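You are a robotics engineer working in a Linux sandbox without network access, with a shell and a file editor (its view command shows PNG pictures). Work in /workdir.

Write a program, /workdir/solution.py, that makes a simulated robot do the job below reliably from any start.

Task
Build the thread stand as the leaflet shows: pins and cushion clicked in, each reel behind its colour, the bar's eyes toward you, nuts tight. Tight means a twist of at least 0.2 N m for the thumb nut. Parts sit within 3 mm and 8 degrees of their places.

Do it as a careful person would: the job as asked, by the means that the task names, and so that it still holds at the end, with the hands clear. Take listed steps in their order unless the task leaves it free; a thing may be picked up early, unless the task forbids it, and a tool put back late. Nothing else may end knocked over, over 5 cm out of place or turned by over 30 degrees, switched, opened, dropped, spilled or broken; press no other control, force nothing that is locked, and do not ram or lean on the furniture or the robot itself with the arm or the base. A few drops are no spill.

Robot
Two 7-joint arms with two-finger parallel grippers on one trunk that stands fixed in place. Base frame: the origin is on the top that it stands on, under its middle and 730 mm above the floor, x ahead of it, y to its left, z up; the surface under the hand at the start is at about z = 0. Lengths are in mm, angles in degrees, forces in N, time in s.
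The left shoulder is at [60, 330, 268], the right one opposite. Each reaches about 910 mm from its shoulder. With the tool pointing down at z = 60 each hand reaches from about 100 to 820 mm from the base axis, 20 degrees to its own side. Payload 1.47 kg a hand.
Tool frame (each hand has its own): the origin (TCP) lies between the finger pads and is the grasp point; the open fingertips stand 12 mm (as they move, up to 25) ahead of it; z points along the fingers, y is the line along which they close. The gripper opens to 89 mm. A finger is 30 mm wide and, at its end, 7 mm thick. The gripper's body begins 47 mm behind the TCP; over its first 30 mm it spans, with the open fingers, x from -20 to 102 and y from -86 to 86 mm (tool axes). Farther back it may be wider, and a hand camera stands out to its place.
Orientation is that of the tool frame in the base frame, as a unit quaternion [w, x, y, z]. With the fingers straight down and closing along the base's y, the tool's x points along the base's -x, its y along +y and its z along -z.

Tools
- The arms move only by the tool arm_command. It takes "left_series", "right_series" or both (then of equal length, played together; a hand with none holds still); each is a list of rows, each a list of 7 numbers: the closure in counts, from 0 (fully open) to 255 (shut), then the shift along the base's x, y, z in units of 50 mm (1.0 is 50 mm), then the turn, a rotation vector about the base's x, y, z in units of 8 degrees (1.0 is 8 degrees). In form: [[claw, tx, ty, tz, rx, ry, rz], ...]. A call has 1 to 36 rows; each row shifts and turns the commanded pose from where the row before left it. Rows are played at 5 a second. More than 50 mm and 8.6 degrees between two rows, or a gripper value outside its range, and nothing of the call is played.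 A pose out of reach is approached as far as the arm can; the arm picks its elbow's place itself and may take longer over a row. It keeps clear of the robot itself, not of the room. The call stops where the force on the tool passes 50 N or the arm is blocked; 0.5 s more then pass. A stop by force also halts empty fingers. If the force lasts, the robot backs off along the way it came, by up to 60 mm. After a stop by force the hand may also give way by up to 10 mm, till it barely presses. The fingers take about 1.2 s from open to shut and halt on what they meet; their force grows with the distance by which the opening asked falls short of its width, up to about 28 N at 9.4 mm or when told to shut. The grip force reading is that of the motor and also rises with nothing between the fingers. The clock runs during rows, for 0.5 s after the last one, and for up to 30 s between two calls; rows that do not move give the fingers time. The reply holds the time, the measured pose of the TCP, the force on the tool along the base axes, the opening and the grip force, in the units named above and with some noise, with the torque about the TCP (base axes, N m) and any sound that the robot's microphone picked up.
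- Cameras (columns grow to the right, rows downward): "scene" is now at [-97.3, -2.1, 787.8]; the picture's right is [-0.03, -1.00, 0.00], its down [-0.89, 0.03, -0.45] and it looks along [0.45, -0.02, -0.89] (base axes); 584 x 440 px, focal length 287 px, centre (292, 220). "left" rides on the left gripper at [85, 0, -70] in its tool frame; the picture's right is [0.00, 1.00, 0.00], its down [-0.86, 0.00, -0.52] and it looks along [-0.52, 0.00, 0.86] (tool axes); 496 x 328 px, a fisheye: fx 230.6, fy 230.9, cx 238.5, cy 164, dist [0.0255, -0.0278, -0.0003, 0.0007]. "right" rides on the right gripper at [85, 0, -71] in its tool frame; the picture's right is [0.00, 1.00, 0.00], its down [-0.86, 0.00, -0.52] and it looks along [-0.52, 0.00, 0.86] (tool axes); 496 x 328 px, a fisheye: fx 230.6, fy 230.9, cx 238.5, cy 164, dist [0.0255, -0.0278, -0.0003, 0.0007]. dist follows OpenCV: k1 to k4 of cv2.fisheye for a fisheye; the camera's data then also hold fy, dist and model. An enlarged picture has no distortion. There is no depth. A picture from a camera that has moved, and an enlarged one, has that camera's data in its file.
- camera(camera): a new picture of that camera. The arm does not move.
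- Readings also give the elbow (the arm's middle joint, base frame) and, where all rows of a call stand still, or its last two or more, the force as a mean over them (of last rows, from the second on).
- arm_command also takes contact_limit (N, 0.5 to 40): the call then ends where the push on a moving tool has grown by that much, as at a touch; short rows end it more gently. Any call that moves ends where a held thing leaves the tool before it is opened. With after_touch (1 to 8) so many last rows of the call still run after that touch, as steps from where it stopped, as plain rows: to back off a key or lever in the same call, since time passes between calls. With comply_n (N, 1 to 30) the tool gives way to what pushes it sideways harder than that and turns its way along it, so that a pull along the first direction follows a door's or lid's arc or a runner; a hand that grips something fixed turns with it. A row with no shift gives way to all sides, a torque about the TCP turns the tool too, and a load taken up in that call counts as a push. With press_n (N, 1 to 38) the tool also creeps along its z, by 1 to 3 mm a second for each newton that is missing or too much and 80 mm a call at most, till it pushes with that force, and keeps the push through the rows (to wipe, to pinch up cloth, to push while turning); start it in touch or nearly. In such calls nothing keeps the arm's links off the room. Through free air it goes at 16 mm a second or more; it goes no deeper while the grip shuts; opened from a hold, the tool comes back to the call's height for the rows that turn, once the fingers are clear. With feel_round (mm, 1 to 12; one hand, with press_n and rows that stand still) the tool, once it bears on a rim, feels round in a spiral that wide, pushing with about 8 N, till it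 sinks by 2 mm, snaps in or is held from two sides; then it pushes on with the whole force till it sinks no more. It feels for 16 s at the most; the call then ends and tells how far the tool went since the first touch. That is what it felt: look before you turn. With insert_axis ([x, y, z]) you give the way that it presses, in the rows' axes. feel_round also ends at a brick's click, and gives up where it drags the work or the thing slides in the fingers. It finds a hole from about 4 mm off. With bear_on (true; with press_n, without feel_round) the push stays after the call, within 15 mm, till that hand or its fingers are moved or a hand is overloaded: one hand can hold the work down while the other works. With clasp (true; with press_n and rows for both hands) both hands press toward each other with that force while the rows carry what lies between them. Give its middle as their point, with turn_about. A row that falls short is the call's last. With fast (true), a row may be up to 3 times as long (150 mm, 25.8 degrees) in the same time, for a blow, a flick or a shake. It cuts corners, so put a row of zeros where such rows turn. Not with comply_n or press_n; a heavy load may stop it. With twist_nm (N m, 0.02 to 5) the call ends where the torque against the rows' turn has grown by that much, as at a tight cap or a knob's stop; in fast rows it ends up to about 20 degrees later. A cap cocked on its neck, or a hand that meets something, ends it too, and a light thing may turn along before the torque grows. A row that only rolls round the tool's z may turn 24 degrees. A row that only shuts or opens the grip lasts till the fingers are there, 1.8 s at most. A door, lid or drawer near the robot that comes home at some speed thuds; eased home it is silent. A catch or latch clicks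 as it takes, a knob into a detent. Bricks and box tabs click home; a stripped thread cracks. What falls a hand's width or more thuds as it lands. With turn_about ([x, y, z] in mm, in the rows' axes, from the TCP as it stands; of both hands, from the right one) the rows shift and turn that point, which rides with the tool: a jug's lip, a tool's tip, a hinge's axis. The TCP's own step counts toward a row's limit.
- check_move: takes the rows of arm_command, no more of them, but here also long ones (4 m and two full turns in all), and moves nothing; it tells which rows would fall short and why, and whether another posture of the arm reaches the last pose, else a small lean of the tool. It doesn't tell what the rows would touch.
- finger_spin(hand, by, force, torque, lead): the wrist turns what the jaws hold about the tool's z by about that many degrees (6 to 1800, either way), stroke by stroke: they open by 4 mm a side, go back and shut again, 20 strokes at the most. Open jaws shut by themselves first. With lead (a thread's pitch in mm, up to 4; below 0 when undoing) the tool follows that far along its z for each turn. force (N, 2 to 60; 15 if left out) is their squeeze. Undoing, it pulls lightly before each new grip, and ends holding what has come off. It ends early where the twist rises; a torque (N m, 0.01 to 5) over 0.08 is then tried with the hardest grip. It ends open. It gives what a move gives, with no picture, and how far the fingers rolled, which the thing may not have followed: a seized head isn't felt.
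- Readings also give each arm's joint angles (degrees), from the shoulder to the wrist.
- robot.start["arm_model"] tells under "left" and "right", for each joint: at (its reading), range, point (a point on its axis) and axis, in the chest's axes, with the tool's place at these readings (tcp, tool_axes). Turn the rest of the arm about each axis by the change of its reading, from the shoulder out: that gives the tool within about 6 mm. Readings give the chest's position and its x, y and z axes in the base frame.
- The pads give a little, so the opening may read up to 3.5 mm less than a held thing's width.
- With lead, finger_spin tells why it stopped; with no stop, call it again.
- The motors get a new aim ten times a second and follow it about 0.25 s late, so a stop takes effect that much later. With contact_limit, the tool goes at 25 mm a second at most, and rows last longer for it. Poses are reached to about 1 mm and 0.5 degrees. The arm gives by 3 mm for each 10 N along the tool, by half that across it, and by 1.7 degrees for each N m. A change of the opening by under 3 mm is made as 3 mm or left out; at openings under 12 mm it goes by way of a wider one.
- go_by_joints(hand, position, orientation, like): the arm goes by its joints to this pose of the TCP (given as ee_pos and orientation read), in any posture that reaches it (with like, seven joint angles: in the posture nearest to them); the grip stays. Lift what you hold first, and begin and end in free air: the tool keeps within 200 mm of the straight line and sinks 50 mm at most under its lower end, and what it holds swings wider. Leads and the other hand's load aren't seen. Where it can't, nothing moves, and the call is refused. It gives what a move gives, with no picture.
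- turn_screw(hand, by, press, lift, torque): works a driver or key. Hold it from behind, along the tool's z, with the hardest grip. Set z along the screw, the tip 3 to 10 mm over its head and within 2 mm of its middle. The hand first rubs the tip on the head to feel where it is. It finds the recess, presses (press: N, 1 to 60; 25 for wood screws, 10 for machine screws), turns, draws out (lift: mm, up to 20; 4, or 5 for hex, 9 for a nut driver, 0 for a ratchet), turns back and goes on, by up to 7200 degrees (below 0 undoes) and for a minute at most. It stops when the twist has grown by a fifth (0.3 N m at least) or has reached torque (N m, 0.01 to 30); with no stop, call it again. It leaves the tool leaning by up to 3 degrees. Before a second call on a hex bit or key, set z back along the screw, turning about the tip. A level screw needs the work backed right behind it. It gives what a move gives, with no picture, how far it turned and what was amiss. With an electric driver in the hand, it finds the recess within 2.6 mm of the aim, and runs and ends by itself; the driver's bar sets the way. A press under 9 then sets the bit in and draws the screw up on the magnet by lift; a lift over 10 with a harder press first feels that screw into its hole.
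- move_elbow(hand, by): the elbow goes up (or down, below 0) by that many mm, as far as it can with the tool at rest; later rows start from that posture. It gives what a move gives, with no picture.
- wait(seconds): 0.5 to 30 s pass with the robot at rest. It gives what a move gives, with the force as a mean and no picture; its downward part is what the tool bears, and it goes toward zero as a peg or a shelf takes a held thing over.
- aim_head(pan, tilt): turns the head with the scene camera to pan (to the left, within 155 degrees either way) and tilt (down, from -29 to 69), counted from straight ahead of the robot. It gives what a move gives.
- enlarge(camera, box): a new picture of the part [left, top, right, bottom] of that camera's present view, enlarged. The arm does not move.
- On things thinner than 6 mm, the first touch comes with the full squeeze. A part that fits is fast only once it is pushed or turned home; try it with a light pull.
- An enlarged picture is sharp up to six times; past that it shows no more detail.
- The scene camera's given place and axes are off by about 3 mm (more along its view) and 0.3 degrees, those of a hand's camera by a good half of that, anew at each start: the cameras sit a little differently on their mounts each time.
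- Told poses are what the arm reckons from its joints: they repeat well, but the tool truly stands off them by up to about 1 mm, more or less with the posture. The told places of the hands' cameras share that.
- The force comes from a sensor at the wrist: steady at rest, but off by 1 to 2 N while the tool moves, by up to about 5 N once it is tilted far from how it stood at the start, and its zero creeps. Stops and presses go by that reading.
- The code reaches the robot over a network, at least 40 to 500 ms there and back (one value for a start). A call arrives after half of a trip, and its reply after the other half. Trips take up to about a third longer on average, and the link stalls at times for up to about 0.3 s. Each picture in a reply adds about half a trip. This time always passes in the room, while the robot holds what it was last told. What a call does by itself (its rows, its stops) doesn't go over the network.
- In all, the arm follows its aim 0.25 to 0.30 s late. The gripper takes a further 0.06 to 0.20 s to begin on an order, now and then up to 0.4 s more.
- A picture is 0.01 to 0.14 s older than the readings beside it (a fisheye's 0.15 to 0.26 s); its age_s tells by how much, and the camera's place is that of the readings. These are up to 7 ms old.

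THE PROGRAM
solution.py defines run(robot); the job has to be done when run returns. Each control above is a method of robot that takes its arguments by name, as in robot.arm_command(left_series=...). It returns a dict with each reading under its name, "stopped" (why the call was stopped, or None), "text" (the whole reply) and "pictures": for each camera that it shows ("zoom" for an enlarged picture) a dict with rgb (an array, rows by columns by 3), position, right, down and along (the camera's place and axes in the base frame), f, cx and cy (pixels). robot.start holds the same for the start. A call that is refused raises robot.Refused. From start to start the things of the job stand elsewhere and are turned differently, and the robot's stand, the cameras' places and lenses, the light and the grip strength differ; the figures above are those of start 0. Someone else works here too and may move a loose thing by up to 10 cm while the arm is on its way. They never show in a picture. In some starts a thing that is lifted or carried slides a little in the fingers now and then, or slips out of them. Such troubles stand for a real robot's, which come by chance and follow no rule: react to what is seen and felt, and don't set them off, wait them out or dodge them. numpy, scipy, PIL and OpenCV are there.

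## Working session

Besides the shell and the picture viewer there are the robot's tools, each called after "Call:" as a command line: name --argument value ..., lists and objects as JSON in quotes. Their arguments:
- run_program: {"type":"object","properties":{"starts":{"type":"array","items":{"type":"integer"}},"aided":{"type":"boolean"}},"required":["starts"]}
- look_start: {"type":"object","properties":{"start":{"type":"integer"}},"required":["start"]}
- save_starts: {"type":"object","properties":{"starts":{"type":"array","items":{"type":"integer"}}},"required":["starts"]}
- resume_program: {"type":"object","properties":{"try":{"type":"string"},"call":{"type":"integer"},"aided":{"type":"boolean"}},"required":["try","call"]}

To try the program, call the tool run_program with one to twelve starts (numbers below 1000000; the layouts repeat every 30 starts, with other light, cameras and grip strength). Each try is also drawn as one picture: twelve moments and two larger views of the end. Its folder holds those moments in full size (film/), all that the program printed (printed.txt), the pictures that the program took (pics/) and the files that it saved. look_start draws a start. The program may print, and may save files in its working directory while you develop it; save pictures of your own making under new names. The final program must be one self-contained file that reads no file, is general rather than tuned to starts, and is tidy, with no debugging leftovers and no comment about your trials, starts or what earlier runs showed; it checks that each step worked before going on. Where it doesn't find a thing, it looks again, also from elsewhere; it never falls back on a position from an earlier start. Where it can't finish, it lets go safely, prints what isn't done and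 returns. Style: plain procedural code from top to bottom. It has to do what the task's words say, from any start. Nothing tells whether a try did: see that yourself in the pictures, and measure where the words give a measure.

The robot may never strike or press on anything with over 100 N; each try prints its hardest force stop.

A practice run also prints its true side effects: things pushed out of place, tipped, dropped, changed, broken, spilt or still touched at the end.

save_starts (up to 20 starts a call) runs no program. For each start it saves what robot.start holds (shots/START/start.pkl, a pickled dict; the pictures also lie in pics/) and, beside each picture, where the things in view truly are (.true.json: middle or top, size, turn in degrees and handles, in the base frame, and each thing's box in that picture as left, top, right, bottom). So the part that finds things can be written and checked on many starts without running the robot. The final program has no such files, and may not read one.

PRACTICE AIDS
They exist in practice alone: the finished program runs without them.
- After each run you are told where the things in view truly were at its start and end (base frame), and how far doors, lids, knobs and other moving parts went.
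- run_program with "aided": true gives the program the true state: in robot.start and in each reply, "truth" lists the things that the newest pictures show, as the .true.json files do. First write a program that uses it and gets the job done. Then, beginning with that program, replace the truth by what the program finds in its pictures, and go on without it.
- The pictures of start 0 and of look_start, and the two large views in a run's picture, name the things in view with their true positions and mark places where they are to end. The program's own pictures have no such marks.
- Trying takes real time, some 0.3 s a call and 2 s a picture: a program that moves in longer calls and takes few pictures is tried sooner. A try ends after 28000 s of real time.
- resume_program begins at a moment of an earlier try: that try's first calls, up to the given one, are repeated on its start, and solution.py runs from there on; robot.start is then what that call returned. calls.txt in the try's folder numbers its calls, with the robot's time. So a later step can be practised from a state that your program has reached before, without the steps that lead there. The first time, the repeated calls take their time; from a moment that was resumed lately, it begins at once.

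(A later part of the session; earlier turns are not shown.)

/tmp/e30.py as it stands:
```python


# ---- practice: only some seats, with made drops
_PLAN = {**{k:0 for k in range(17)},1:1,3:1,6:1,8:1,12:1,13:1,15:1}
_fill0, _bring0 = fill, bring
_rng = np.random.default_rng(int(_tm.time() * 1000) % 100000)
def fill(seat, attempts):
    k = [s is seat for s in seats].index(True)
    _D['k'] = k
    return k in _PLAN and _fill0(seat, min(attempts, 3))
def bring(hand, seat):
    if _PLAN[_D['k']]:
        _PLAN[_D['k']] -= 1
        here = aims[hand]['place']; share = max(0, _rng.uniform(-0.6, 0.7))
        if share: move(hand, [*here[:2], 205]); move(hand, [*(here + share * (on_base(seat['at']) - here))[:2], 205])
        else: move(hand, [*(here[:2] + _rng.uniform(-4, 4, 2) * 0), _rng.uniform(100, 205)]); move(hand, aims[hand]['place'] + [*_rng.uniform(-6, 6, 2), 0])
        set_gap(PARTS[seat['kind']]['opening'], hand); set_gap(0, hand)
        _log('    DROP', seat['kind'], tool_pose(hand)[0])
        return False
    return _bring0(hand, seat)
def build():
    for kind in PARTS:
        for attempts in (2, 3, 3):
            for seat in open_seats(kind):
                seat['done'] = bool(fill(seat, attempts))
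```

```bash
cd /workdir; cat src/g_hand.py src/h_run.py
```

```text
# ---------------------------------------------------------------- room for the hand

def obstacles(without=None):
    """Points on the robot's own columns, on the base, on the parts that sit on it and on the loose parts."""
    return np.vstack([ring(radius, (x, y, z), 12)[:, :3] for x, y, radius in COLUMNS for z in range(20, 400, 40)]
                     + [surface('base', *state['base'])]
                     + [surface(thing['kind'], thing['place'], thing['rot']) for thing in things + seated() if thing is not without])


def clearance(points, place, rot, gap):
    """How far these points stay from the fingers, their brackets, the gripper's body, the camera and the wrist."""
    x, y, z = ((points - place) @ rot).T
    boxes = [(-15, 15, gap / 2 + 7, TIP), (-15, 15, gap / 2 + 17, TIP - 22),
             (-20, 20, max(50, gap / 2 + 42), TIP - 59), (-20, 102, 50, -47), (-55, 102, 60, -90)]
    return min(np.max([back - x, x - front, np.abs(y) - side, z - end], axis=0).min() for back, front, side, end in boxes)


def room_at(pose, gap, points):
    """The clearance of the hand on its way down to a pose (place, yaw, lean)."""
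    return min(clearance(points, pose[0] + up * UP, tool_rot(*pose[1:]), gap) for up in (0, 25, 50))


def roomiest(hand, poses, gap, points):
    """Of these poses, the one that leaves most room, suits the arm best and is least like those that have failed."""
    def merit(pose):
        place, yaw, lean = pose
        roll = wrist_strain(hand, place, yaw)
        cramped = max(0, np.linalg.norm(wrist_shift(hand, place - WRIST * tool_rot(yaw, lean)[:, 2])) - 8)
        balked = sum(max(0, 1 - abs(wrap(2 * (yaw - other))) / 90) + (abs(wrap(yaw - other)) < 40) + max(0, 1 - np.linalg.norm(place - at) / 20)
                     for at, other in state['balked'])
        return min(room_at(pose, gap, points), 9) - 0.01 * roll - 0.5 * max(roll - 135, 0) - 0.2 * abs(lean) - cramped - 5 * balked

    return max(poses, key=merit)


# ---------------------------------------------------------------- taking a part

def holds(hand, width=None):
    """Whether the shut fingers have something between them, and of this width if one is given."""
    return aims[hand]['claw'] == 255 and finger_gap(hand) > 2.5 and (width is None or abs(finger_gap(hand) - width + 1) < 3.2)


def slant_for(thing):
    """The angle between a part's top and the palm at which it is taken: 0, 90 or 180."""
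    return int(np.digitize(-thing['rot'][2, 2], [-0.64, 0.7])) * 90


def by_foot(thing):
    """Whether a part is taken by its foot: if that points up, or if it lies where there is room for it."""
    return slant_for(thing) == 180 or slant_for(thing) == 90 and np.linalg.norm(thing['place'] - on_base(LAY_BY)) < 40


def grip_pose(hand, thing, yaw):
    """The pose that takes an upright part with this yaw; it leans where the wrist cannot stand over the part."""
    shift = wrist_shift(hand, thing['place'])
    lean = float(np.clip(np.linalg.norm(shift) / 4.6 / np.cos(np.radians(yaw - heading(shift))), -23, 8))
    tips = thing['place'] + (PARTS[thing['kind']]['grip'] - TIP) * UP
    return tips - tool_rot(yaw, lean) @ [-0.3 * lean, 0, TIP], yaw, lean


def fallen_grips(thing, yaw):
    """The poses that take a fallen part with this yaw; one that lies may be taken anywhere along it, and askew."""
    kind, axis, slant = thing['kind'], thing['rot'][:, 2], slant_for(thing)
    toward = tool_rot(yaw)[:, 0] @ axis
    square = float(np.clip(np.copysign(slant, toward) - np.degrees(np.arctan2(toward, axis[2])), -20, 20))
    if slant != 90:
        choices = [(FALLS[kind]['foot'] if slant else PARTS[kind]['grip'] - TIP, 0)]
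    elif by_foot(thing):
        choices = [(FALLS[kind]['foot'] - 15, 0)]
    else:
        choices = [(share * PARTS[kind]['half'], askew) for share in (0, 0.2, -0.15, 0.4, 0.6, 0.8) for askew in (0, -15, 15, 30)]
    return [(thing['place'] + along * axis - tool_rot(yaw, square + askew) @ [-0.3 * askew, 0, TIP - 7 * (slant == 90)], yaw, square + askew)
            for along, askew in choices if -24 < square + askew < 36]


def round_about(thing):
    """The obstacles round a part, without what a fallen one may rest on."""
    points = obstacles(thing)
    return points if upright(thing) else points[points[:, 2] > thing['place'][2] - 2]


def best_grip(hand, thing):
    """The roomiest grip with no neighbour before the camera; for the bar, one that suits the wrist at both ends of the way."""
    kind, axis = thing['kind'], thing['rot'][:, 2]
    if kind == 'bar':
        ends = (thing['place'], heading(thing['rot'][:, 0])), (state['base'][0], heading(state['base'][1][:, 0]))
        flip = min((0, 180), key=lambda flip: max(wrist_strain(hand, place, yaw + flip) for place, yaw in ends))
        return grip_pose(hand, thing, ends[0][1] + flip)
    ways = [thing['place'] - other['place'] for other in things if other is not thing]
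    yaws = [yaw for yaw in range(0, 360, 6) if all(abs(wrap(yaw - heading(way))) > 9 for way in ways if np.linalg.norm(way) < 60)]
    if upright(thing):
        poses = [grip_pose(hand, thing, yaw) for yaw in yaws]
    else:
        poses = [pose for yaw in (yaws if axis[2] < -0.999 else (heading(axis), heading(-axis))) for pose in fallen_grips(thing, yaw)]
    return roomiest(hand, poses, PARTS[kind]['opening'], round_about(thing))


def look_closely(hand, thing):
    """Hover over a part and find it in the hand's camera. The pose that takes it, or None if it is not there."""
    kind, part = thing['kind'], PARTS[thing['kind']]
    for _ in range(4):
        place, yaw, lean = best_grip(hand, thing)
        found = {'score': 0}
        if travel(hand, place + (part['half'] + TIP - part['grip'] + (65 if kind == 'bar' else 22)) * UP, yaw, lean):
            span = 115 * thing['rot'][:, 0] if kind == 'bar' else (0.6 if upright(thing) else 1) * part['half'] * thing['rot'][:, 2]
            found = fit_any_way(look(hand, [thing['place'] - span, thing['place'] + span], 36), thing)
        if found['score'] < 0.4:
            state['balked'].append((place, yaw))
            state['missed'].append(thing['place'])
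            return None
        moved = np.linalg.norm((found['place'] - thing['place'])[:2])
        thing.update(place=found['place'], rot=found['rot'], sight=found['sight'])
        pose = grip_pose(hand, thing, yaw) if upright(thing) and kind != 'bar' else best_grip(hand, thing)
        if moved < 8 and abs(wrap(pose[1] - yaw)) < 20:
            return pose
    return None


def take(hand, thing):
    """Shut the fingers on a part. True if they hold it."""
    kind, part = thing['kind'], PARTS[thing['kind']]
    set_gap(part['opening'], hand)
    pose = look_closely(hand, thing)
    if pose is None:
        return False
    state['balked'].append(pose[:2])
    if not upright(thing) and room_at(pose, part['opening'], round_about(thing)) < -1.5 * len(state['balked']):
        return False
    state['touched'].add(kind)
    if not move(hand, pose[0] + (part['half'] + TIP - part['grip'] + 10) * UP, *pose[1:], contact_limit=6):
        return False
    settle(hand)
    if not move(hand, pose[0], contact_limit=4):
        if tool_pose(hand)[0][2] > pose[0][2] + 6.5 + 0.2 * part['width'] * (slant_for(thing) == 90):
            return False
        move(hand, aims[hand]['place'] + UP)
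    set_gap(0, hand)
    place, rot = tool_pose(hand)
    state['held'] = (thing['place'] - place) @ rot * [1, 0, 1], rot.T @ thing['rot']
    state['taken'] = place, *pose[1:]
    if holds(hand, (FALLS if by_foot(thing) else PARTS)[kind]['width']):
        return True
    if not holds(hand):
        state['missed'].append(thing['place'])
    set_gap(part['opening'], hand)
    return False


def lift(hand, thing):
    """Lift a part that was taken, unless it is caught on something. True if it came."""
    if move(hand, aims[hand]['place'] + 14 * UP, contact_limit=8) and holds(hand):
        things[:] = [other for other in things if other is not thing]
        return True
    set_gap(PARTS[thing['kind']]['opening'], hand)
    return False


def put_back(hand, kind):
    """Set a held part down where it was taken; if the arm does not get there, lower it where it is."""
    place, yaw, lean = state['taken']
    if not any(travel(hand, place + 40 * UP, yaw, lean) for _ in range(2)):
        place = np.array([*aims[hand]['place'][:2], TIP])
    move(hand, place - 2 * UP, contact_limit=3)
    set_gap(PARTS[kind]['opening'], hand)


def held_slant():
    """How far the held part's top is turned from the palm toward the camera."""
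    axis = state['held'][1][:, 2]
    return float(np.degrees(np.arctan2(axis[0], -axis[2])))


def lay_by(hand, thing):
    """Lay a part that was taken lying on the clear table before the base. True if it lies there."""
    part, (offset, turn) = PARTS[thing['kind']], state['held']
    middle, lean = on_base(LAY_BY) + part['width'] / 2 * UP, held_slant() - np.copysign(90, held_slant())
    state['balked'] = []
    poses = [(middle - tool_rot(yaw, lean) @ offset, yaw, lean) for yaw in range(0, 360, 6)]
    place, yaw, lean = roomiest(hand, poses, part['opening'], obstacles())
    if not (travel(hand, place + 30 * UP, yaw, lean) and holds(hand)):
        return False
    move(hand, place - 3 * UP, step=8, contact_limit=2)
    set_gap(part['opening'], hand)
    thing.update(place=middle, rot=tool_rot(yaw, lean) @ turn, views=[])
    return True


def hand_over(giver, taker, kind):
    """Pass a part that is held by its foot to the other hand, which takes it by its top. True if that hand has it."""
    part, (offset, turn), slant = PARTS[kind], state['held'], held_slant()
    yaw = np.copysign(90, slant) * SIDE[giver]
    giving, taking = tool_rot(yaw, slant / 2), tool_rot(yaw, -slant / 2)
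    fingers = (np.array([(x, 0, z) for x in (-15, 15) for z in np.arange(TIP, -20, -1)]) - offset) @ giving.T @ taking
    depth = max(part['grip'], TIP + 2.5 - fingers[np.abs(fingers[:, 0]) < 19, 2].min(initial=TIP))
    set_gap(part['opening'], taker)
    if (travel(giver, MEETING - giving @ offset, yaw, slant / 2) and holds(giver)
            and swing(taker, MEETING - (depth + 70) * taking[:, 2], yaw, -slant / 2)):
        move(taker, MEETING - (depth + part['half'] + 12) * taking[:, 2])
        settle(giver)
        settle(taker)
        move(taker, MEETING - depth * taking[:, 2], step=4, contact_limit=3)
        set_gap(0, taker)
        if holds(taker) and finger_gap(taker) < part['width'] + 2.5:
            place, rot = tool_pose(taker)
            state['held'] = (MEETING - place) @ rot * [1, 0, 1], rot.T @ giving @ turn
            set_gap(part['opening'], giver)
            move(giver, aims[giver]['place'] - 70 * giving[:, 2])
            park(giver, out=90)
            move(taker, [*MEETING[:2], TRAVEL], lean=0.0)
            return holds(taker)
        set_gap(part['opening'], taker)
        move(taker, aims[taker]['place'] - 70 * taking[:, 2])
    park(taker, out=90)
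    return False


def set_right(hand, thing):
    """Lift a part that was taken and, if it had fallen, get hold of its top. The hand that then has it, or None."""
    lifted = lift(hand, thing)
    if lifted and slant_for(thing) and not by_foot(thing):
        lifted = lay_by(hand, thing) and take(hand, thing) and lift(hand, thing)
    if lifted and not slant_for(thing):
        return hand
    if lifted and by_foot(thing) and hand_over(hand, OTHER[hand], thing['kind']):
        return OTHER[hand]
    return None


# ---------------------------------------------------------------- placing a part

def held_in(pic, kind, offset, turn):
    """The likeliest pose of a held part in its hand's picture, if it may have slid down and tilted between the pads."""
    place, rot, _ = pic['fingers']
    guesses = []
    for tilt in (0, -5, 5, -11, 11, -18, 18):
        tilted = rot @ spin([0, tilt, 0]) @ turn
        for z in np.arange(max(offset[2] - 24, PARTS[kind]['grip'] - 12), TIP + PARTS[kind]['half'] - 6, 4):
            places = place + np.array([(x, 0, z + dz) for x in np.arange(-10, 10, 0.5) for dz in np.arange(0, 4, 0.5)]) @ rot.T
            scores = scan(pic, kind, tilted, places, 0.5)
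            guesses.append((scores.max() - 0.003 * abs(tilt), places[scores.argmax()], tilted))
    fits = [fit(pic, kind, *guess[1:], [2, 0.2, 2, 0, 2, 0], rot, (10, 6, 4, 3, 2))
            for guess in sorted(guesses, key=lambda guess: -guess[0])[:6]]
    return max(fits, key=lambda found: found['score'] - 0.012 * abs((found['place'] - place) @ rot[:, 0] - offset[0])
               - 0.003 * np.linalg.norm(turn_between(rot @ turn, found['rot'])))


def measure_held(hand, kind):
    """Find how the part sits between the fingers. It is taken to have slid or tilted only where the picture shows it."""
    place, rot = tool_pose(hand)
    offset, turn = state['held']
    half = PARTS[kind]['half']
    ends = [(-115, 0, 0), (90, 0, 0)] if kind == 'bar' else [(0, 0, -half), (0, 0, 0.7 * half)]
    pic = dict(look(hand, place + (offset + np.array(ends) @ turn.T) @ rot.T, 28), holding=True)
    stayed = fit(pic, kind, place + rot @ offset, rot @ turn, [1, 0.2, 1, 0, 0.2, 0.3 * (kind == 'bar')], rot, (16, 10, 6, 4, 3, 2))
    moved = held_in(pic, kind, offset, turn)
    best = moved if moved['score'] > max(0.42, stayed['score'] + 0.07) else stayed
    if best['score'] > 0.36:
        state['held'] = (best['place'] - place) @ rot, rot.T @ best['rot']
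    return best['score'] > 0.36


def measure_base(hand, seat):
    """Find the base in the hand's camera, about where it was; the bar hides much of it. True if it shows there."""
    hidden = seat['kind'] in ('bar', 'nut')
    found = base_in(look(hand, on_base(np.vstack([CORNERS * [0.8, 1, 1], seat['at']])), 10), [3, 3, 0 if hidden else 1, 0, 0, 1])
    if found['score'] < (0.35 if hidden else 0.5) or abs(found['place'][2]) > 2.5:
        return False
    state['base'] = found['place'], found['rot']
    return True


def seated_pose(kind, middle, yaw):
    """The pose with about this yaw that puts the held part upright with its middle there."""
    offset, turn = state['held']
    lean = float(np.clip(held_slant(), -30, 30))
    if kind == 'bar':
        yaw += wrap(heading(state['base'][1][:, 0]) - heading(tool_rot(yaw, lean) @ turn[:, 0]))
    half = PARTS[kind]['half']
    return middle - half * UP - tool_rot(yaw, lean) @ (offset - half * turn[:, 2]), yaw, lean


def bring(hand, seat):
    """Carry the held part over its seat. True if it is there."""
    kind, part, middle = seat['kind'], PARTS[seat['kind']], on_base(seat['at'])
    points = obstacles()
    points = points[np.linalg.norm((points - middle)[:, :2], axis=1) > 10]
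    place, yaw, lean = roomiest(hand, [seated_pose(kind, middle, yaw) for yaw in range(0, 360, 6)], part['opening'], points)
    if not travel(hand, place + (part['entry'] + 28) * UP, yaw, lean):
        state['balked'].append((place, yaw))
        return False
    return holds(hand)


def press(hand, force, rows=3, **feeling):
    """Press straight down, if asked after feeling round for the hole."""
    call('arm_command', **{hand + '_series': still(hand, rows)}, press_n=force, insert_axis=[0, 0, -1], **feeling)
    take_aim(hand)


def off_seat(hand, seat):
    """The way from the seat to the held part's middle."""
    place, rot = tool_pose(hand)
    return place + rot @ state['held'][0] - on_base(seat['at'])


def lower(hand, seat):
    """Line the part up and lower it to its seat, slowly where it enters. True unless it met something too early."""
    kind, entry = seat['kind'], PARTS[seat['kind']]['entry']
    measure_held(hand, kind)
    place, yaw, lean = seated_pose(kind, on_base(seat['at']), aims[hand]['yaw'])
    if move(hand, place + (entry + 4) * UP, yaw, lean, contact_limit=4):
        settle(hand)
        play({hand: rows_to(hand, place + (entry - 5) * UP, step=1.2) + rows_to(hand, place - 3 * UP)}, contact_limit=3)
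    short = off_seat(hand, seat)[2]
    if short > entry + 3.5:
        offset, turn = state['held']
        state['held'] = offset + [0, 0, min(short - entry, TIP + PARTS[kind]['half'] - 3 - offset[2])], turn
    return short <= entry + 3.5 and holds(hand)


def insert(hand, seat):
    """Press the part into its seat; one that should click and does not is set straight and pressed again. True if it is in."""
    kind, entry = seat['kind'], PARTS[seat['kind']]['entry']
    if kind not in ('pin', 'cushion'):
        if off_seat(hand, seat)[2] > (entry - 2.2 if kind == 'nut' else 2.5):
            press(hand, 10, feel_round=4)
        return off_seat(hand, seat)[2] < entry - 2.2
    straight = aims[hand]['place']
    press(hand, 28, feel_round=4)
    if state['clicked'] or not measure_held(hand, kind):
        return state['clicked']
    off, tilt = off_seat(hand, seat), tool_pose(hand)[1] @ state['held'][1]
    if off[2] > 6 or np.linalg.norm(off[:2]) > 4 or tilt[2, 2] < np.cos(np.radians(7)):
        return False
    move(hand, [*straight[:2], aims[hand]['place'][2]], step=1)
    press(hand, 30, rows=10)
    return True


def press_home(hand, seat):
    """Press a part that stands in its seat home with the shut fingers. True if it clicked or is as low as it belongs."""
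    part = PARTS[seat['kind']]
    top = on_base(seat['at']) + (part['half'] + TIP) * UP
    move(hand, top + (part['entry'] + 6) * UP, lean=0.0)
    set_gap(0, hand)
    move(hand, top - 3 * UP, step=2, contact_limit=3)
    press(hand, 30, rows=10)
    home = state['clicked'] or tool_pose(hand)[0][2] < top[2] + 1
    move(hand, top + (part['entry'] + 9) * UP)
    set_gap(part['opening'], hand)
    return home


def screw_down(hand):
    """Turn the nut till it is tight. True if the twist has risen to what was asked."""
    for _ in range(7):
        stopped = call('finger_spin', hand=hand, by=1800, force=20, torque=0.3, lead=1.0)['stopped']
        if stopped:
            break
    aims[hand]['claw'] = closure(finger_gap(hand))
    take_aim(hand)
    return 'torque asked' in str(stopped)


def sits(seat, camera):
    """Whether a camera shows the part home in its seat."""
    found = part_in(seat, camera)
    return found is not None and np.linalg.norm(found['place'] - on_base(seat['at'])) < 3


def finish_seat(hand, seat):
    """Make a part that has entered its seat fast and let go. True if it has clicked, or is seen to sit."""
    kind, part = seat['kind'], PARTS[seat['kind']]
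    fast = kind != 'nut' or screw_down(hand)
    set_gap(part['opening'], hand)
    rise(hand, seat['at'][2] + part['half'] + TIP + 20)
    if kind in ('pin', 'cushion'):
        return state['clicked'] or press_home(hand, seat)
    if fast and sits(seat, hand):
        return True
    if kind == 'bar':
        press_home(hand, seat)
    return fast and find_base(table_pictures()) and sits(seat, 'scene')


def place_part(hand, seat):
    """Put the held part in its seat; where the hand does not see the base, the head looks for it. True if it sits."""
    state['balked'], base_known = [], False
    for _ in range(8):
        if bring(hand, seat):
            if not (measure_base(hand, seat) or base_known):
                base_known = find_base(table_pictures())
            elif lower(hand, seat) and insert(hand, seat):
                return finish_seat(hand, seat)
        if not holds(hand):
            break
    return False
# ---------------------------------------------------------------- the job

def fill(seat, attempts):
    """Fetch the part for a seat and put it there; after any trouble, look over the table and at the seat. True if it sits."""
    state.update(balked=[], missed=[])
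    for _ in range(attempts):
        if part_for(seat) is None and not survey(seat):
            continue
        entered = part_in(seat, 'scene') if seat['tried'] else None
        thing = entered or part_for(seat)
        if thing is None:
            state['missed'].clear()
            continue
        hand = 'left' if thing['place'][1] > 0 else 'right'
        park(OTHER[hand], out=90)
        state['clicked'] = False
        if take(hand, thing):
            seat['tried'] = True
            if entered and insert(hand, seat):
                if finish_seat(hand, seat):
                    return True
            else:
                holder = set_right(hand, thing)
                if holder and place_part(holder, seat):
                    return True
        for hand in filter(holds, SIDE):
            put_back(hand, seat['kind'])
        things.clear()
    return False


def build():
    """Fill the seats kind by kind; a seat that gives trouble waits till the others of its kind are done."""
    for kind in PARTS:
        for attempts in (2, 3, 7):
            for seat in open_seats(kind):
                seat['done'] = fill(seat, attempts)
        if open_seats(kind):
            return


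def run(robot):
    state.clear()
    state.update(robot=robot, reading=robot.start, clicked=False, farthest=TABLE[1][0], spots=[], touched=set())
    things.clear()
    seats[:] = [{'kind': kind, 'at': at, 'done': False, 'tried': False} for kind, part in PARTS.items() for at in part['seats']]
    for hand in SIDE:
        aims[hand] = {'claw': 0.0}
        take_aim(hand)
    note_cameras()
    if unfold_arms() and prepare_base():
        build()
    park(*SIDE)
    missing = [seat['kind'] for seat in seats if not seat['done']]
    print('Not done: ' + ', '.join(missing) if missing else 'The thread stand is built.')
```

```bash
cd /workdir; cat dev/s.sh; echo; cat dev/v.sh; echo; cat dev/wrap.py; cat dev/trace.py; cat dev/mk.sh dev/mkp.sh; cat dev/e30.py; ls runs | tail -20
```

```text
#!/bin/bash
# s.sh run : one-line summary of the steps
python - "$@" <<'P'
import sys,re,glob
for pat in sys.argv[1:]:
  for d in sorted(glob.glob('/workdir/runs/'+pat), key=lambda d:int(d.split('start')[1])):
    out=[]; ev=''
    for l in open(d+'/log.txt'):
        if l.startswith('=== fill'):
            w=l.split(); out.append(f"{w[3][:2]}{'' if w[2]=='True' else '!FAIL'}@{w[-1]}{'['+ev+']' if ev else ''}"); ev=''
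        elif l.startswith('REFUSED'): ev+='R'
        elif l.startswith('    pick False'): ev+='p'
        elif l.startswith('    insert False'): ev+='i'
        elif l.startswith('    sits False'): ev+='s'
        elif l.startswith('    hand_over'): ev+='U' if 'True' in l else 'V'
        elif l.startswith('    DROP'): ev+='D'
        elif l.startswith('    held False'): ev+='h'
        elif l.startswith('    base_in None'): ev+='b'
        elif l.startswith('    find_base False'): ev+='F'
        elif l.startswith('    mount') and 'False' in l: ev+='M'
        elif l.startswith('Traceback'): ev+='EXC'
        elif l[0] in ' 0123456789' and not l.startswith('    '):
            if 'thud' in l: ev+='T'
            if 'blocked' in l or 'leant' in l: ev+='X'
            if 'out of reach' in l: ev+='O'
            if 'passed' in l or 'force limit' in l: ev+='N'
            if re.search(r'go_ travel<put_back', l): ev+='u'
            if re.search(r'arm press_home', l) and not ev.endswith('H'): ev+='H'
            if re.search(r'no longer|has left|leaves|slipped', l): ev+='L'
    print(d.split('/')[-1], ' '.join(out), ev)
P

#!/bin/bash
# v.sh RUN FROMCALL TOCALL [width] : compact log by call numbers, without routine lines
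f=$(ls -d /workdir/runs/$1)/log.txt
a=$(grep -nE "^ *$2 " $f | head -1 | cut -d: -f1); b=$(grep -nE "^ *$3 " $f | head -1 | cut -d: -f1); b=${b:-99999}
sed -n "$a,${b}p" $f | sed -E 's/ J3 [-0-9]+ J7 [-0-9]+ E\[[^]]*\]//g; s/array//g; s/ +/ /g; s/\[ /[/g; s/stopped in row [0-9]+ \((left|right) hand\): //g; s/<place_part//; s/<look_closely//; s/ d\[[^]]*\]//; s/ m0.00//; s/tilt 0.0 yaw 0.0 //; s/it sank and bears again, or is held from two sides/SANK/; s/the (right|left) tool went since the first touch/went/; s/^( ?[0-9]+) [0-9.]+ /\1 /; s/\.\,/,/g; s/\.\]/]/g' | grep -vE "set_gap.*\] $|rise<.*\] $|^ S |enl |go_ travel<.*\] $|settle<.*\] $|find_base|pick True|arm travel.*\] $|^ sits True" | cut -c1-${4:-170}



# ================= practice wrapper (never part of the final program)
import pickle as _pk, time as _tm, traceback as _tb
np.set_printoptions(precision=1, suppress=True, linewidth=220)
_L = open('log.txt', 'w'); _D = {'n': 0, 'pics': 0, 'truth': None}
def _log(*a): print(*a, file=_L, flush=True)
def _truth(name): return [(np.array(t['centre'], float), t['yaw'], t['tilt']) for t in (_D['truth'] or []) if t['name'] == name]
_call0 = call
def call(control, **a):
    import inspect
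    who = '<'.join(f.function for f in inspect.stack(0)[1:5] if f.function not in ('play', 'move', 'run', '_run0', 'look', '<module>', '_look0', '<genexpr>', 'swing', 'fill') and not f.function.startswith('_'))
    try: r = _call0(control, **a)
    except Exception as e:
        _log('REFUSED', control, who, e); raise
    _D['n'] += 1
    if r.get('truth') is not None: _D['truth'] = r['truth']['things'] if isinstance(r['truth'], dict) else r['truth']
    if control == 'enlarge' and 'table_pictures' in who and _D['truth']:
        if _D.get('at') != r.get('time_s', state['reading']['time_s']) and _D['n'] - _D.get('nn', 0) > 1: _D['all'] = {}
        _D['nn'] = _D['n']
        for t in _D['truth']:
            L = _D['all'].setdefault(t['name'], [])
            if all(np.linalg.norm(c - t['centre']) > 5 for c, _, _ in L): L.append((np.array(t['centre'], float), t['yaw'], t['tilt']))
    hs = [h for h in SIDE if h + '_series' in a or a.get('hand') == h]
    ex = [l for l in r['text'].split('\n') if not l.startswith(('left_', 'right_', 'time_s', 'chest', 'head', 'left joints allow', 'right joints allow', 'stopped', 'truth', 'picture', 'hardest press', 'stops so far'))]
    s = f"{_D['n']:3d} {state['reading']['time_s']:6.1f} {control[:3]} {who}"
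    if control == 'enlarge': s += f" {a['camera']} p{_D['pics']:03d}"; ex = []
    for h in hs:
        p, R = tool_pose(h); J = r[h + '_joint angles']
        s += f" | {h[0]} {p} d{p - aims[h].get('place', p)} y{wrap(heading(R[:, 1]) - 90):.0f} g{r[h + '_finger_gap']} F{np.array(r[h + '_contact_force'])} J3 {J[2]:.0f} J7 {J[6]:.0f} E{np.array(r[h + '_elbow']).round().astype(int)}"
    _log(s, (r.get('stopped') or '').split(';')[0].replace('the force on the tool changed by as much as was asked', 'touch')[:150], [e[:200] for e in ex] or '')
    return r
_look0 = look
def look(name, points, margin):
    pic = _look0(name, points, margin); pic['id'] = _D['pics']
    _pk.dump(dict(pic, rgb=pic['rgb'].astype(np.uint8), fields={}, name=name, truth=_D['truth'], tcp={h: tool_pose(h) for h in SIDE}, gap={h: finger_gap(h) for h in SIDE}, base=state.get('base'), error=state['cameras'][name]['error']), open(f"p{_D['pics']:03d}.pkl", 'wb'))
    _D['pics'] += 1
    return pic
_run0 = run
def run(robot):
    t0 = _tm.time()
    _D['truth'] = robot.start.get('truth')
    try: _run0(robot)
    except Exception: _tb.print_exc(file=_L); _L.flush(); print('EXC', _tb.format_exc()[-120:])
    _log('real', _tm.time() - t0, 'cpu', _tm.process_time())


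# ---- practice tracing
def _t(t): return f"{t['kind']} {t['place']} tilt {np.degrees(np.arccos(np.clip(t['rot'][2,2],-1,1))):.1f} yaw {heading(t['rot'][:,0] if t['rot'][2,2]>.85 else t['rot'][:,2]):.1f} sc {t['score']:.2f} m{t.get('merit',0):.2f} {'' if t.get('tint') is None else np.round(t["tint"].astype(float),2).tolist()}"
_NAME = {'pin': 'reel pin', 'reel': 'cotton reel', 'cushion': 'pin cushion', 'thimble': 'thimble', 'nut': 'thumb nut', 'bar': 'guide bar', 'base': 'thread stand base'}
def _near(kind, p):
    T = _truth(_NAME[kind])
    return min(T, key=lambda t: np.linalg.norm(t[0] - p)) if T else None
def _wrapf(name, after):
    f = globals()[name]
    def _g(*a, **k):
        r = f(*a, **k)
        try: after(r, *a, **k)
        except Exception as e: _log('trace error', name, repr(e))
        return r
    globals()[name] = _g
_wrapf('fit_any_way', lambda r, pic, t, *a: _log('    near', _t(r), 'was', t['place'], f"{t['score']:.2f} tilt {np.degrees(np.arccos(np.clip(t['rot'][2,2],-1,1))):.0f}", 'T', _near(t['kind'], r['place'])))
_wrapf('base_in', lambda r, *a: _log('    base_in', r and _t(r), 'T', _truth(_NAME['base'])))
_wrapf('find_base', lambda r, *a: _log('    find_base', r, state.get('base', [0])[0], 'T', _truth(_NAME['base'])))
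_wrapf('centre_on_fingers', lambda r, h: _log('    fingers', h, _t(_D['last']), state['cameras'][h]['error'][0].round(2)))
_wrapf('turning_spot', lambda r, *a: _log('    spot', r))
_wrapf('measure_base', lambda r, *a: r or _log('    base_in None'))
_wrapf('learn_mount', lambda r, n, *a: _log('    mount', n, r, state['cameras'][n]['error'].round(2).tolist(), state['base'][0]))
_wrapf('survey', lambda r, seat: [_log('    S', _t(t)) for t in things] + [_log('    SEEN', seat['kind'], [(t['place'].round().tolist(), round(float(np.degrees(np.arccos(np.clip(t['rot'][2, 2], -1, 1))))), round(t['merit'], 2)) for t in [part_for(seat)] if t], 'T', [(c.tolist(), y, t) for c, y, t in _D.get('all', {}).get(_NAME[seat['kind']], []) if t > 6 or seat['kind'] not in ('pin', 'reel')])])
def _held(r, hand, kind):
    p, R = tool_pose(hand); o, T = state['held']
    _log('    held', r, kind, 'off', o, 'tilt', f"{np.degrees(np.arctan2(T[0, 2], -T[2, 2])):.1f}", f"lean {aims[hand]['lean']:.1f} sc {_D.get('best', 0):.2f}", 'Toff', (_near(kind, p + R @ o) or [p])[0] @ R - p @ R, 'Ttilt', (_near(kind, p + R @ o) or [0, 0, None])[2]); _D['best'] = 0
_wrapf('measure_held', _held)
def _fit(r, *a, **k):
    _D['last'] = r
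    if r['kind'] != 'base' and len(a) > 5: _D['best'] = max(_D.get('best', 0), r['score'])
_wrapf('fit', _fit)
_wrapf('sits', lambda r, seat, cam: _log('    sits', r, cam))
_wrapf('part_in', lambda r, seat, cam: _log('    part_in', r is not None, _t(r or _D['last']), 'd', (r or _D['last'])['place'] - on_base(seat['at']), 'T', _near(seat['kind'], on_base(seat['at']))))
_wrapf('hand_over', lambda r, *a: _log('    hand_over', r, *a, state['held'][0], f'{held_slant():.1f}'))
_wrapf('lower', lambda r, hand, seat: r or _log('    insert False (lower)', f"short {off_seat(hand, seat)[2]:.1f}"))
_wrapf('lift', lambda r, *a: r or _log('    pick False (lift)'))
_wrapf('insert', lambda r, hand, seat: _log('    insert', r, seat['kind'], f"short {off_seat(hand, seat)[2]:.1f} click {state['clicked']}"))
_wrapf('take', lambda r, hand, t: _log('    pick', r, t['kind']))
def _fill(r, seat, *a):
    _log('=== fill', r, seat['kind'], seat['at'], 'call', _D['n'])
    _pk.dump(({k: v for k, v in state.items() if k not in ('robot', 'reading', 'first tiles', 'first things')} | {'first things': [dict(t, views=[]) for t in state['first things']]}, aims, [dict(t, views=[]) for t in things], [dict(s, done=s['done'] or (s is seat and r)) for s in seats], _D['n'], _D['pics']), open(f"state{_D['n']:04d}.pkl", 'wb'))
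_wrapf('fill', _fill)
#!/bin/bash
# mk.sh [dev file ...] : sources + optional practice files
cd /workdir; cat src/[a-z]_*.py "$@" > solution.py; python -c "import ast;ast.parse(open('solution.py').read())"; python -m pyflakes solution.py 2>/dev/null | head; wc -l solution.py
#!/bin/bash
cd /workdir; sed "s/PLAN_HERE/$1/" dev/e30.py > /tmp/e30.py; dev/mk.sh dev/wrap.py dev/trace.py /tmp/e30.py


# ---- practice: only some seats, with made drops
_PLAN = PLAN_HERE
_fill0, _bring0 = fill, bring
_rng = np.random.default_rng(int(_tm.time() * 1000) % 100000)
def fill(seat, attempts):
    k = [s is seat for s in seats].index(True)
    _D['k'] = k
    return k in _PLAN and _fill0(seat, min(attempts, 3))
def bring(hand, seat):
    if _PLAN[_D['k']]:
        _PLAN[_D['k']] -= 1
        here = aims[hand]['place']; share = max(0, _rng.uniform(-0.6, 0.7))
        if share: move(hand, [*here[:2], 205]); move(hand, [*(here + share * (on_base(seat['at']) - here))[:2], 205])
        else: move(hand, [*(here[:2] + _rng.uniform(-4, 4, 2) * 0), _rng.uniform(100, 205)]); move(hand, aims[hand]['place'] + [*_rng.uniform(-6, 6, 2), 0])
        set_gap(PARTS[seat['kind']]['opening'], hand); set_gap(0, hand)
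        _log('    DROP', seat['kind'], tool_pose(hand)[0])
        return False
    return _bring0(hand, seat)
def build():
    for kind in PARTS:
        for attempts in (2, 3, 3):
            for seat in open_seats(kind):
                seat['done'] = bool(fill(seat, attempts))
026_start1
026_start13
026_start2
026_start3
026_start5
026_start9
027_start3
028_start3
029_start14
029_start17
029_start19
029_start7
030_start33
030_start37
030_start44
030_start47
030_start49
030_start58
030_start72
030_start84
```

```bash
cd /workdir; dev/s.sh '030*'; cat dev/dv.py; cat dev/t57.py
```

```text
030_start33 pi@92 pi@113 pi@135 pi@155 pi@175 pi@196 re@216 re@237 re@258 re@278 re@301 re@322 th@361 cu@383 ba@405 nu@432 nu@456 
030_start37 pi@120[iO] pi@140 pi@159 pi@182 pi@201 pi@221 re@242 re@262 re@283 re@304 re@326 re@349 th@407[p] cu@427 ba@448 nu@474 nu@499 
030_start44 pi@115 pi@134 pi@155 pi@176 pi@198 pi@219 re@240 re@260 re@280 re@302 re@324 re@344 th@365 cu@387 ba@408 nu@431 nu@457 
030_start47 pi@111 pi@130 pi@150 pi@171 pi@191 pi@214 re@235 re@256 re@276 re@321[p] re@342 re@361 th@384 cu@404 ba@424 nu@446 nu@473 
030_start49 pi@111 pi@132 pi@154 pi@174 pi@195 pi@218 re@240 re@260 re@280 re@301 re@322 re@342 th@404[U] cu@425 ba!FAIL@476[sHs] ba!FAIL@524 ba!FAIL@636 
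030_start58 pi@110 pi@132 pi@153 pi@172 pi@195 pi@217 re@253[U] re@275 re@296 re@317 re@340 re@361 th@383 cu@404 ba@424 nu@449 nu@476 
030_start72 pi@95 pi@118 pi@139 pi@159 pi@179 pi@199 re@219 re@240 re@260 re@282 re@303 re@325 th@389[U] cu@410 ba@434 nu@487 nu@513 
030_start84 pi@97 pi@118 pi@137 pi@158 pi@179 pi@201 re@222 re@243 re@265 re@288 re@310 re@341[i] th@403[U] cu@424 ba@448 nu@473 nu@498 
import sys,pickle,glob,time,numpy as np,cv2
for _f in sorted(glob.glob('/workdir/src/[a-z]_*.py')): exec(compile(open(_f).read(),_f,'exec'))
np.set_printoptions(precision=2,suppress=True,linewidth=170)
def conv(raw,c=None):
    A=np.array([raw['right'],raw['down'],raw['along']],float).T; e=np.array(raw['position'],float)
    if c is not None: e=e+A@c[:3]; A=A@spin(c[3:6])
    return dict(rgb=raw['rgb'].astype(np.float32),eye=e,axes=A,f=raw['f'],centre=np.array([raw['cx'],raw['cy']],float),fields={},fingers=None,camera='scene',tcp=raw.get('tcp'))
def load(n,c=None):
    p=pickle.load(open('/workdir/runs/'+n+'.pkl','rb'))
    if 'eye' not in p: return conv(p,c)
    p['rgb']=p['rgb'].astype(np.float32); n=p['name']; p.setdefault('camera',n); p.setdefault('fingers',(*p['tcp'][n],p['gap'][n]) if n in SIDE else None); return p
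def truth(pic,name): return [(np.array(t['centre'],float),t['yaw'],t['tilt']) for t in (pic['truth'] or []) if t['name']==name]
def draw(pic,items,scale=2,crop=True):
    im=cv2.resize(pic['rgb'][:,:,::-1].astype(np.uint8),None,fx=scale,fy=scale,interpolation=cv2.INTER_CUBIC); U=[]
    for t in items:
        u=project(pic,open_outline(pic,t['kind'],t['place'],t['rot'])[0])*scale; U.append(u)
        for a in u: cv2.circle(im,(int(a[0]),int(a[1])),1 if crop else 0,(255,255,0),-1)
    if crop and U:
        U=np.vstack(U); c=(U.min(0)+U.max(0))/2; w=min((U.max(0)-U.min(0)).max()/2*1.15+8,700)
        im=cv2.getRectSubPix(im,(int(2*w),int(2*w)),(int(c[0]),int(c[1])))
    return im
def mont(ims,name='o',cols=4,cell=450,texts=None):
    out=[]
    for i,im in enumerate(ims):
        s=cell/max(im.shape[:2]); im=cv2.resize(im,None,fx=s,fy=s,interpolation=cv2.INTER_AREA if s<1 else cv2.INTER_CUBIC)
        if texts: cv2.putText(im,texts[i],(3,13),0,0.45,(0,255,255),1)
        out.append(im)
    rows=[]
    for i in range(0,len(out),cols):
        H=max(m.shape[0] for m in out[i:i+cols]); row=np.zeros((H,cols*cell,3),np.uint8)
        for j,m in enumerate(out[i:i+cols]): row[:m.shape[0],j*cell:j*cell+m.shape[1]]=m
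        rows.append(row)
    cv2.imwrite('/workdir/pics/'+name+'.png',np.vstack(rows))
exec(open('/workdir/dev/dv.py').read())
ims=[]
for n in sys.argv[1:]:
    p=load(n); ims.append(p['rgb'][:,:,::-1].astype(np.uint8)); print(n,p['rgb'].shape)
mont(ims,cols=min(3,len(ims)),cell=600)
```

```bash
cd /workdir; dev/v.sh 030_start49 425 480 220; python dev/t57.py 030_start49/p104 030_start49/p105
```

```text
=== fill True cushion [-40. 42. 27] call 425
 near bar [354.1 -265.9 18.8] tilt 1.8 yaw -0.1 sc 0.77 [0.29, 0.49] was [353.9 -266.7 20. ] 0.70 tilt 0 T (([354, -270, 20]), 0.0, 0)
431 arm take | r [354.3 -266. 60. ] y180 g39.6 F[-0.1 0. 0.1] 
432 arm take | r [354.1 -265.3 38.8] y180 g39.6 F[0. -0.1 0. ] 
434 arm lift | r [354.4 -266.1 53. ] y180 g18.0 F[-0.2 -0.1 -0.3] 
 base_in base [282.7 -50.2 0. ] tilt 0.0 yaw -91.7 sc 0.47 T [(([281, -51, 64]), -92.0, 0)]
 held True bar off [0.6 0.2 20.1] tilt 0.6 lean 0.5 sc 0.66 Toff [0.5 4.2 19.2] Ttilt 1
440 arm lower | r [324.1 -51.2 157.3] y88 g18.0 F[0. 0. -0.3] 
443 arm lower | r [325.3 -50.7 152.7] y88 g18.0 F[-0.1 -0.2 -0.5] touch 
444 arm press<insert | r [325.1 -50.6 140.7] y89 g18.0 F[-0.6 -0.2 1.3] SANK ['went: [-0.5, -0.2, -10.9]']
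 insert True bar short 9.7 click False
 part_in False bar [325.6 -51.1 119.5] tilt 0.0 yaw -91.1 sc 0.36 d [0.9 0.3 8.5] T (([322, -52, 123]), -91.0, 7)
 sits False right
448 arm press_home<finish_seat | r [324.6 -51.3 169.5] y89 g40.0 F[-0.1 -0.1 0. ] 
450 arm press_home<finish_seat | r [325. -51.3 154.5] y89 g0.0 F[-0.4 -0.2 0.8] touch 
451 arm press<press_home<finish_seat | r [326. -50.6 153.9] y89 g0.0 F[-9.5 -7.7 29.2] 
452 arm press_home<finish_seat | r [323.2 -52. 158.3] y89 g0.0 F[-0.2 -0.1 -0.1] 
 part_in False bar [323.3 -52. 120.1] tilt 0.0 yaw -91.2 sc 0.18 d [-0.1 -0.2 9.2] T (([322, -51, 123]), -91.0, 6)
 sits False scene
 SEEN bar [] T [([322.0, -51.0, 123.0], -91.0, 6)]
 part_in False bar [323.3 -52. 120.1] tilt 0.0 yaw -91.2 sc 0.18 d [-0.1 -0.1 9.1] T (([322, -51, 123]), -91.0, 6)
=== fill False bar [0. 42. 111] call 476
030_start49/p104 (496, 496, 3)
030_start49/p105 (496, 496, 3)
```

View /workdir/pics/o.png

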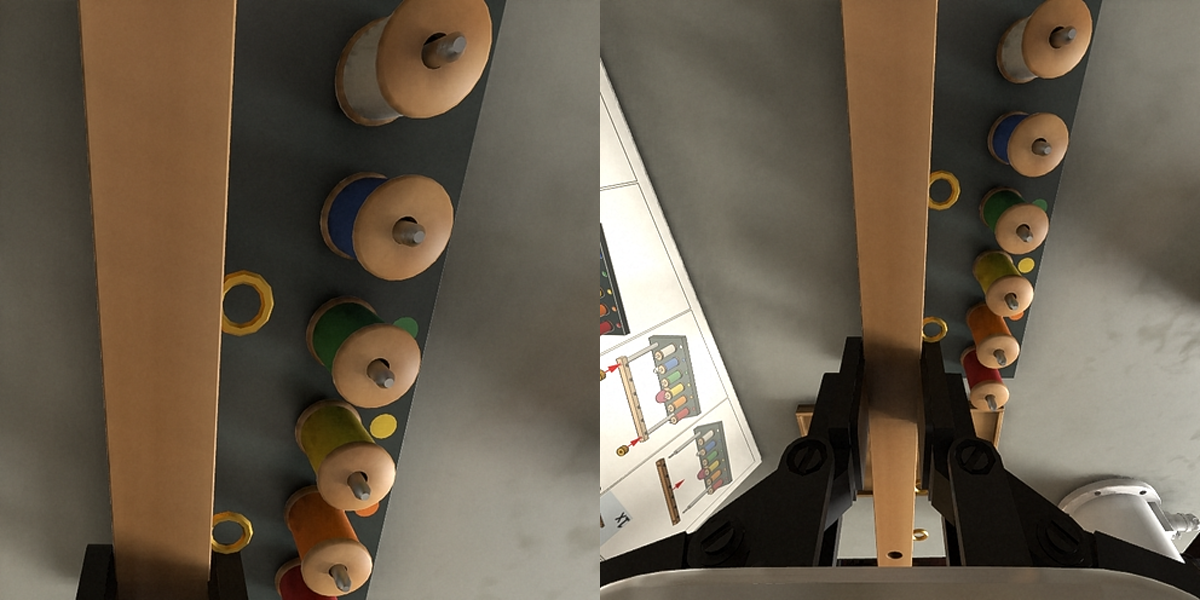

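```bash
cd /workdir; cat > dev/t80.py <<'E'
import re,glob,sys
for d in sorted(glob.glob('runs/0[23]*')):
    try: L=open(d+'/log.txt').read().split('\n')
    except: continue
    idx=[i for i,l in enumerate(L) if l.startswith('=== fill') and ' bar ' in l]
    cu=[i for i,l in enumerate(L) if l.startswith('=== fill True cushion')]
    if not idx or not cu: continue
    prev=[l for l in L[:cu[-1]] if 'base_in base' in l][-1]
    seg=L[cu[-1]:idx[0]]
    f=lambda l: re.sub(r'\s+',' ',re.sub(r'tilt 0.0|base_in base|array|T \[.*\[\(','',l)).strip()[:75]
    print(d[5:], 'prev',f(prev).split(' m0')[0],'| now',[f(l) for l in seg if 'base_in base' in l][:1])
    print('      ',[re.sub(r'\s+',' ',l.split('|')[1]).split(' J3')[0][2:]+(' touch' if 'touch' in l else '') for l in seg if ' arm lower' in l or 'press<insert' in l][1:],[l.strip() for l in seg if l.startswith('    insert')])
E
python dev/t80.py | cut -c1-250
```

```text
020_start0 prev [241.3 -11.3 0.4] yaw -87.0 sc 0.79 T [(([242., -11., 64.]), -87.0, 0)] | now ['[240.4 -9.8 -3.3] yaw -87.0 sc 0.48 T [(([242., -11., 64.]), -87.0, 0)]']
       [] ['insert True bar short -0.3 click False']
020_start22 prev [342.1 -5.3 0.1] yaw -92.9 sc 0.83 T [(([343., -6., 64.]), -93.0, 0)] | now ['[341.9 -4.6 -1.7] yaw -92.8 sc 0.52 T [(([343., -6., 64.]), -93.0, 0)]']
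       [] ['insert True bar short -1.2 click False']
020_start28 prev [374.7 108.1 0. ] yaw -86.6 sc 0.77 T [(([374., 108., 64.]), -86.0, 0)] | now ['[375.6 108.1 1. ] yaw -86.5 sc 0.47 T [(([374., 108., 64.]), -86.0, 0)]']
       [] ['insert True bar short 11.8 click False']
023_start16 prev [352. 6.2 -0.1] yaw -98.1 sc 0.80 | now ['[352.1 6.4 -0. ] yaw -98.1 sc 0.45 m0.00 T [(([352., 6., 64.]), -98.0, 0)]']
       [] ['insert True bar short -2.4 click False']
023_start24 prev [273.5 -38.2 0. ] yaw -88.6 sc 0.75 | now ['[273.4 -37.8 0. ] yaw -88.8 sc 0.38 m0.00 T [(([273., -37., 64.]), -89.0, 0']
       [] ['insert True bar short -0.0 click False']
023_start28 prev [319.2 79.3 -0.3] yaw -88.2 sc 0.73 | now []
       [] []
023_start7 prev [241. -3.3 -0.1] yaw -87.8 sc 0.83 | now ['[239.8 -3.1 0. ] yaw -87.8 sc 0.41 m0.00 T [(([240., -3., 64.]), -88.0, 0)]']
       [] ['insert True bar short -0.6 click False']
026_start1 prev [272.6 -38.4 0.3] yaw -92.3 sc 0.68 | now []
       [] []
026_start2 prev [273.2 -37.8 0.2] yaw -91.8 sc 0.82 | now ['[272.7 -37.7 -0. ] yaw -91.9 sc 0.65 m0.00 T [(([273., -38., 64.]), -92.0, ']
       [' [315.3 -38.5 130.3] d[0. 0.1 2.3] y88 g17.9 F[-0.5 -0.6 1.2] touch'] ['insert True bar short -0.7 click False']
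026_start3 prev [255.1 36.4 0. ] yaw -88.5 sc 0.80 | now ['[255.2 36.4 0. ] yaw -88.7 sc 0.62 m0.00 T []']
       [' [298.4 38.2 141.8] d[ 0.4 0.4 14.2] y91 g17.9 F[ 0.1 -0.3 -0.4] touch', ' [296.8 38.4 129.4] d[ -1.6 0.2 -12.4] y91 g17.9 F[ 0.4 0. -0.1] touch'] ['insert True bar short -1.2 click False']
029_start14 prev [239.8 -5.7 -0.4] yaw -91.5 sc 0.80 | now ['[239.5 -6. -0.4] yaw -91.8 sc 0.42 m0.00 T [(([240., -5., 64.]), -92.0, 0)]']
       [' [281.9 -5.7 130.2] d[-0. 0.8 2.2] y88 g17.9 F[-0.6 -0.8 0.1] touch'] ['insert True bar short -0.8 click False']
029_start19 prev [273.5 -46.9 -0.4] yaw -91.5 sc 0.72 | now []
       [] []
029_start7 prev [239.8 0.4 0.2] yaw -88.2 sc 0.77 | now ['[240.5 -0. 0.2] yaw -88.2 sc 0.52 m0.00 T [(([239., 0., 64.]), -88.0, 0)]']
       [' [282.7 2.1 142. ] d[-0.1 0.3 13.4] y92 g18.0 F[-1.5 1.4 -0.4] touch', ' [281. 1.9 130.4] d[ -1.7 -0.2 -11.6] y92 g18.0 F[-0.9 1.8 0.7] touch'] ['insert True bar short -1.2 click False']
030_start33 prev [268.8 31.2 0.1] yaw -87.9 sc 0.75 | now ['[267.9 31.7 0. ] yaw -88.0 sc 0.49 m0.00 T [(([269., 32., 64.]), -88.0, 0)]']
       [' [310.5 33. 132.3] d[-0.1 -0.4 3.7] y92 g18.0 F[ 1.2 0.3 -0.5] touch'] ['insert True bar short 0.7 click False']
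030_start37 prev [240.2 3.3 -0.3] yaw -87.8 sc 0.75 | now ['[240.1 3.7 0. ] yaw -87.6 sc 0.47 m0.00 T [(([240., 3., 64.]), -88.0, 0)]']
       [' [282.9 5.7 138.3] d[ 0.3 0.1 10.1] y92 g18.0 F[-0.3 -0.1 -0.3] touch', ' [281.1 4.3 130.2] d[-1.8 -1.4 -8.1] y92 g18.0 F[0.3 0.2 1.7] touch'] ['insert True bar short -1.0 click False']
030_start44 prev [239. 4.3 0.1] yaw -92.0 sc 0.81 | now ['[239. 4.8 0.1] yaw -92.0 sc 0.47 m0.00 T [(([239., 4., 64.]), -92.0, 0)]']
       [' [281.5 4.4 142.3] d[-0.1 0.6 14.2] y88 g18.0 F[-1. -1.2 0. ] touch', ' [280.9 3.9 130.4] d[ -0.6 -0.5 -11.9] y88 g18.0 F[-1.2 -1.5 -0.3] touch'] ['insert True bar short -0.7 click False']
030_start47 prev [325.3 86.5 0.2] yaw -88.2 sc 0.78 | now ['[324.8 86.3 0.2] yaw -88.1 sc 0.48 m0.00 T [(([326., 87., 64.]), -88.0, 0)]']
       [' [367.3 88.3 129.7] d[ 0.2 -0.1 1.9] y92 g18.0 F[-0.2 -0.2 0.6] touch'] ['insert True bar short -1.1 click False']
030_start49 prev [281.7 -50.2 -0.1] yaw -91.8 sc 0.78 | now ['[282.7 -50.2 0. ] yaw -91.7 sc 0.47 m0.00 T [(([281., -51., 64.]), -92.0, 0']
       [' [325.3 -50.7 152.7] d[ 0.2 -0.1 24.7] y88 g18.0 F[-0.1 -0.2 -0.5] touch', ' [325.1 -50.6 140.7] d[ -0.2 0.1 -12. ] y89 g18.0 F[-0.6 -0.2 1.3] touch'] ['insert True bar short 9.7 click False']
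030_start58 prev [325.4 88.5 -0.2] yaw -88.0 sc 0.82 | now ['[325.8 88.3 0. ] yaw -88.0 sc 0.46 m0.00 T [(([325., 89., 64.]), -88.0, 0)]']
       [' [368.6 89.4 142. ] d[ 0.2 -0.2 14.1] y92 g18.0 F[ 0.5 0.4 -0.4] touch', ' [367.7 89.8 129.7] d[ -0.9 0.4 -12.3] y92 g18.0 F[0.7 0.9 0. ] touch'] ['insert True bar short -1.2 click False']
030_start72 prev [322.1 90.1 -0.3] yaw -88.6 sc 0.71 | now ['[320.6 90.6 -0.3] yaw -88.4 sc 0.49 m0.00 T [(([320., 90., 64.]), -89.0, 0)']
       [' [363.7 93.4 154. ] d[ 0.5 -0.1 25.8] y91 g18.0 F[-1. 0.1 0.6] touch', ' [362. 90.9 130.1] d[ -1.7 -2.5 -23.9] y91 g18.0 F[-0.1 -0.3 1.6] touch'] ['insert True bar short -1.0 click False']
030_start84 prev [267.4 -45. 0.3] yaw -88.8 sc 0.79 | now ['[267. -44.7 0.3] yaw -88.6 sc 0.44 m0.00 T [(([267., -45., 64.]), -89.0, 0)']
       [' [309.6 -42.8 141.9] d[-0.1 0.2 13.9] y92 g18.0 F[-0.4 -0.6 1.2] touch', ' [308.4 -43.6 129.9] d[ -1.2 -0.8 -12. ] y91 g18.0 F[-0.9 -0.5 1.1] touch'] ['insert True bar short -1.1 click False']
```

```bash
cd /workdir; ls dev | tr '\n' ' '; grep -l "state%04d\|state{" dev/*.py dev/*.sh | head; ls runs/030_start49 | grep -v '^p[0-9]' | tr '\n' ' '; for f in $(grep -l "pk.load" dev/*.py | tail -3); do echo "--- $f"; head -30 $f; done; sed -n 424,428p runs/030_start49/calls.txt | cut -c1-200
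```

```text
arm.py arm2.py cal.pkl cal0.pkl dv.py e1.py e10.py e2.py e20.py e21.py e3.py e30.py e31.py e4.py e5.py e6.py e7.py e8.py e9.py ed.py ins.py l.sh lib0.py lying.pkl m1.py m2.py m3.py m4.py mk.sh mkp.sh mont.py rod.py s.sh shapes.py t30.py t31.py t32.py t33.py t34.py t35.py t36.py t37.py t38.py t39.py t40.py t41.py t42.py t43.py t44.py t45.py t46.py t47.py t48.py t49.py t50.py t51.py t52.py t53.py t54.py t55.py t56.py t57.py t58.py t59.py t60.py t61.py t62.py t62b.py t63.py t64.py t65.py t66.py t67.py t68.py t69.py t70.py t71.py t72.py t73.py t74.py t75.py t76.py t77.py t78.py t79.py t80.py trace.py tune.py v.sh vt.py wrap.py x1.py dev/t62.py
dev/trace.py
calls.txt film film.png log.txt pics printed.txt solution.py state0111.pkl state0132.pkl state0154.pkl state0174.pkl state0195.pkl state0218.pkl state0240.pkl state0260.pkl state0280.pkl state0301.pkl state0322.pkl state0342.pkl state0404.pkl state0425.pkl state0476.pkl state0524.pkl state0636.pkl 424 884.4 s arm_command
425 885.8 s arm_command
426 887.4 s arm_command
427 889.0 s arm_command
428 890.7 s go_by_joints
```

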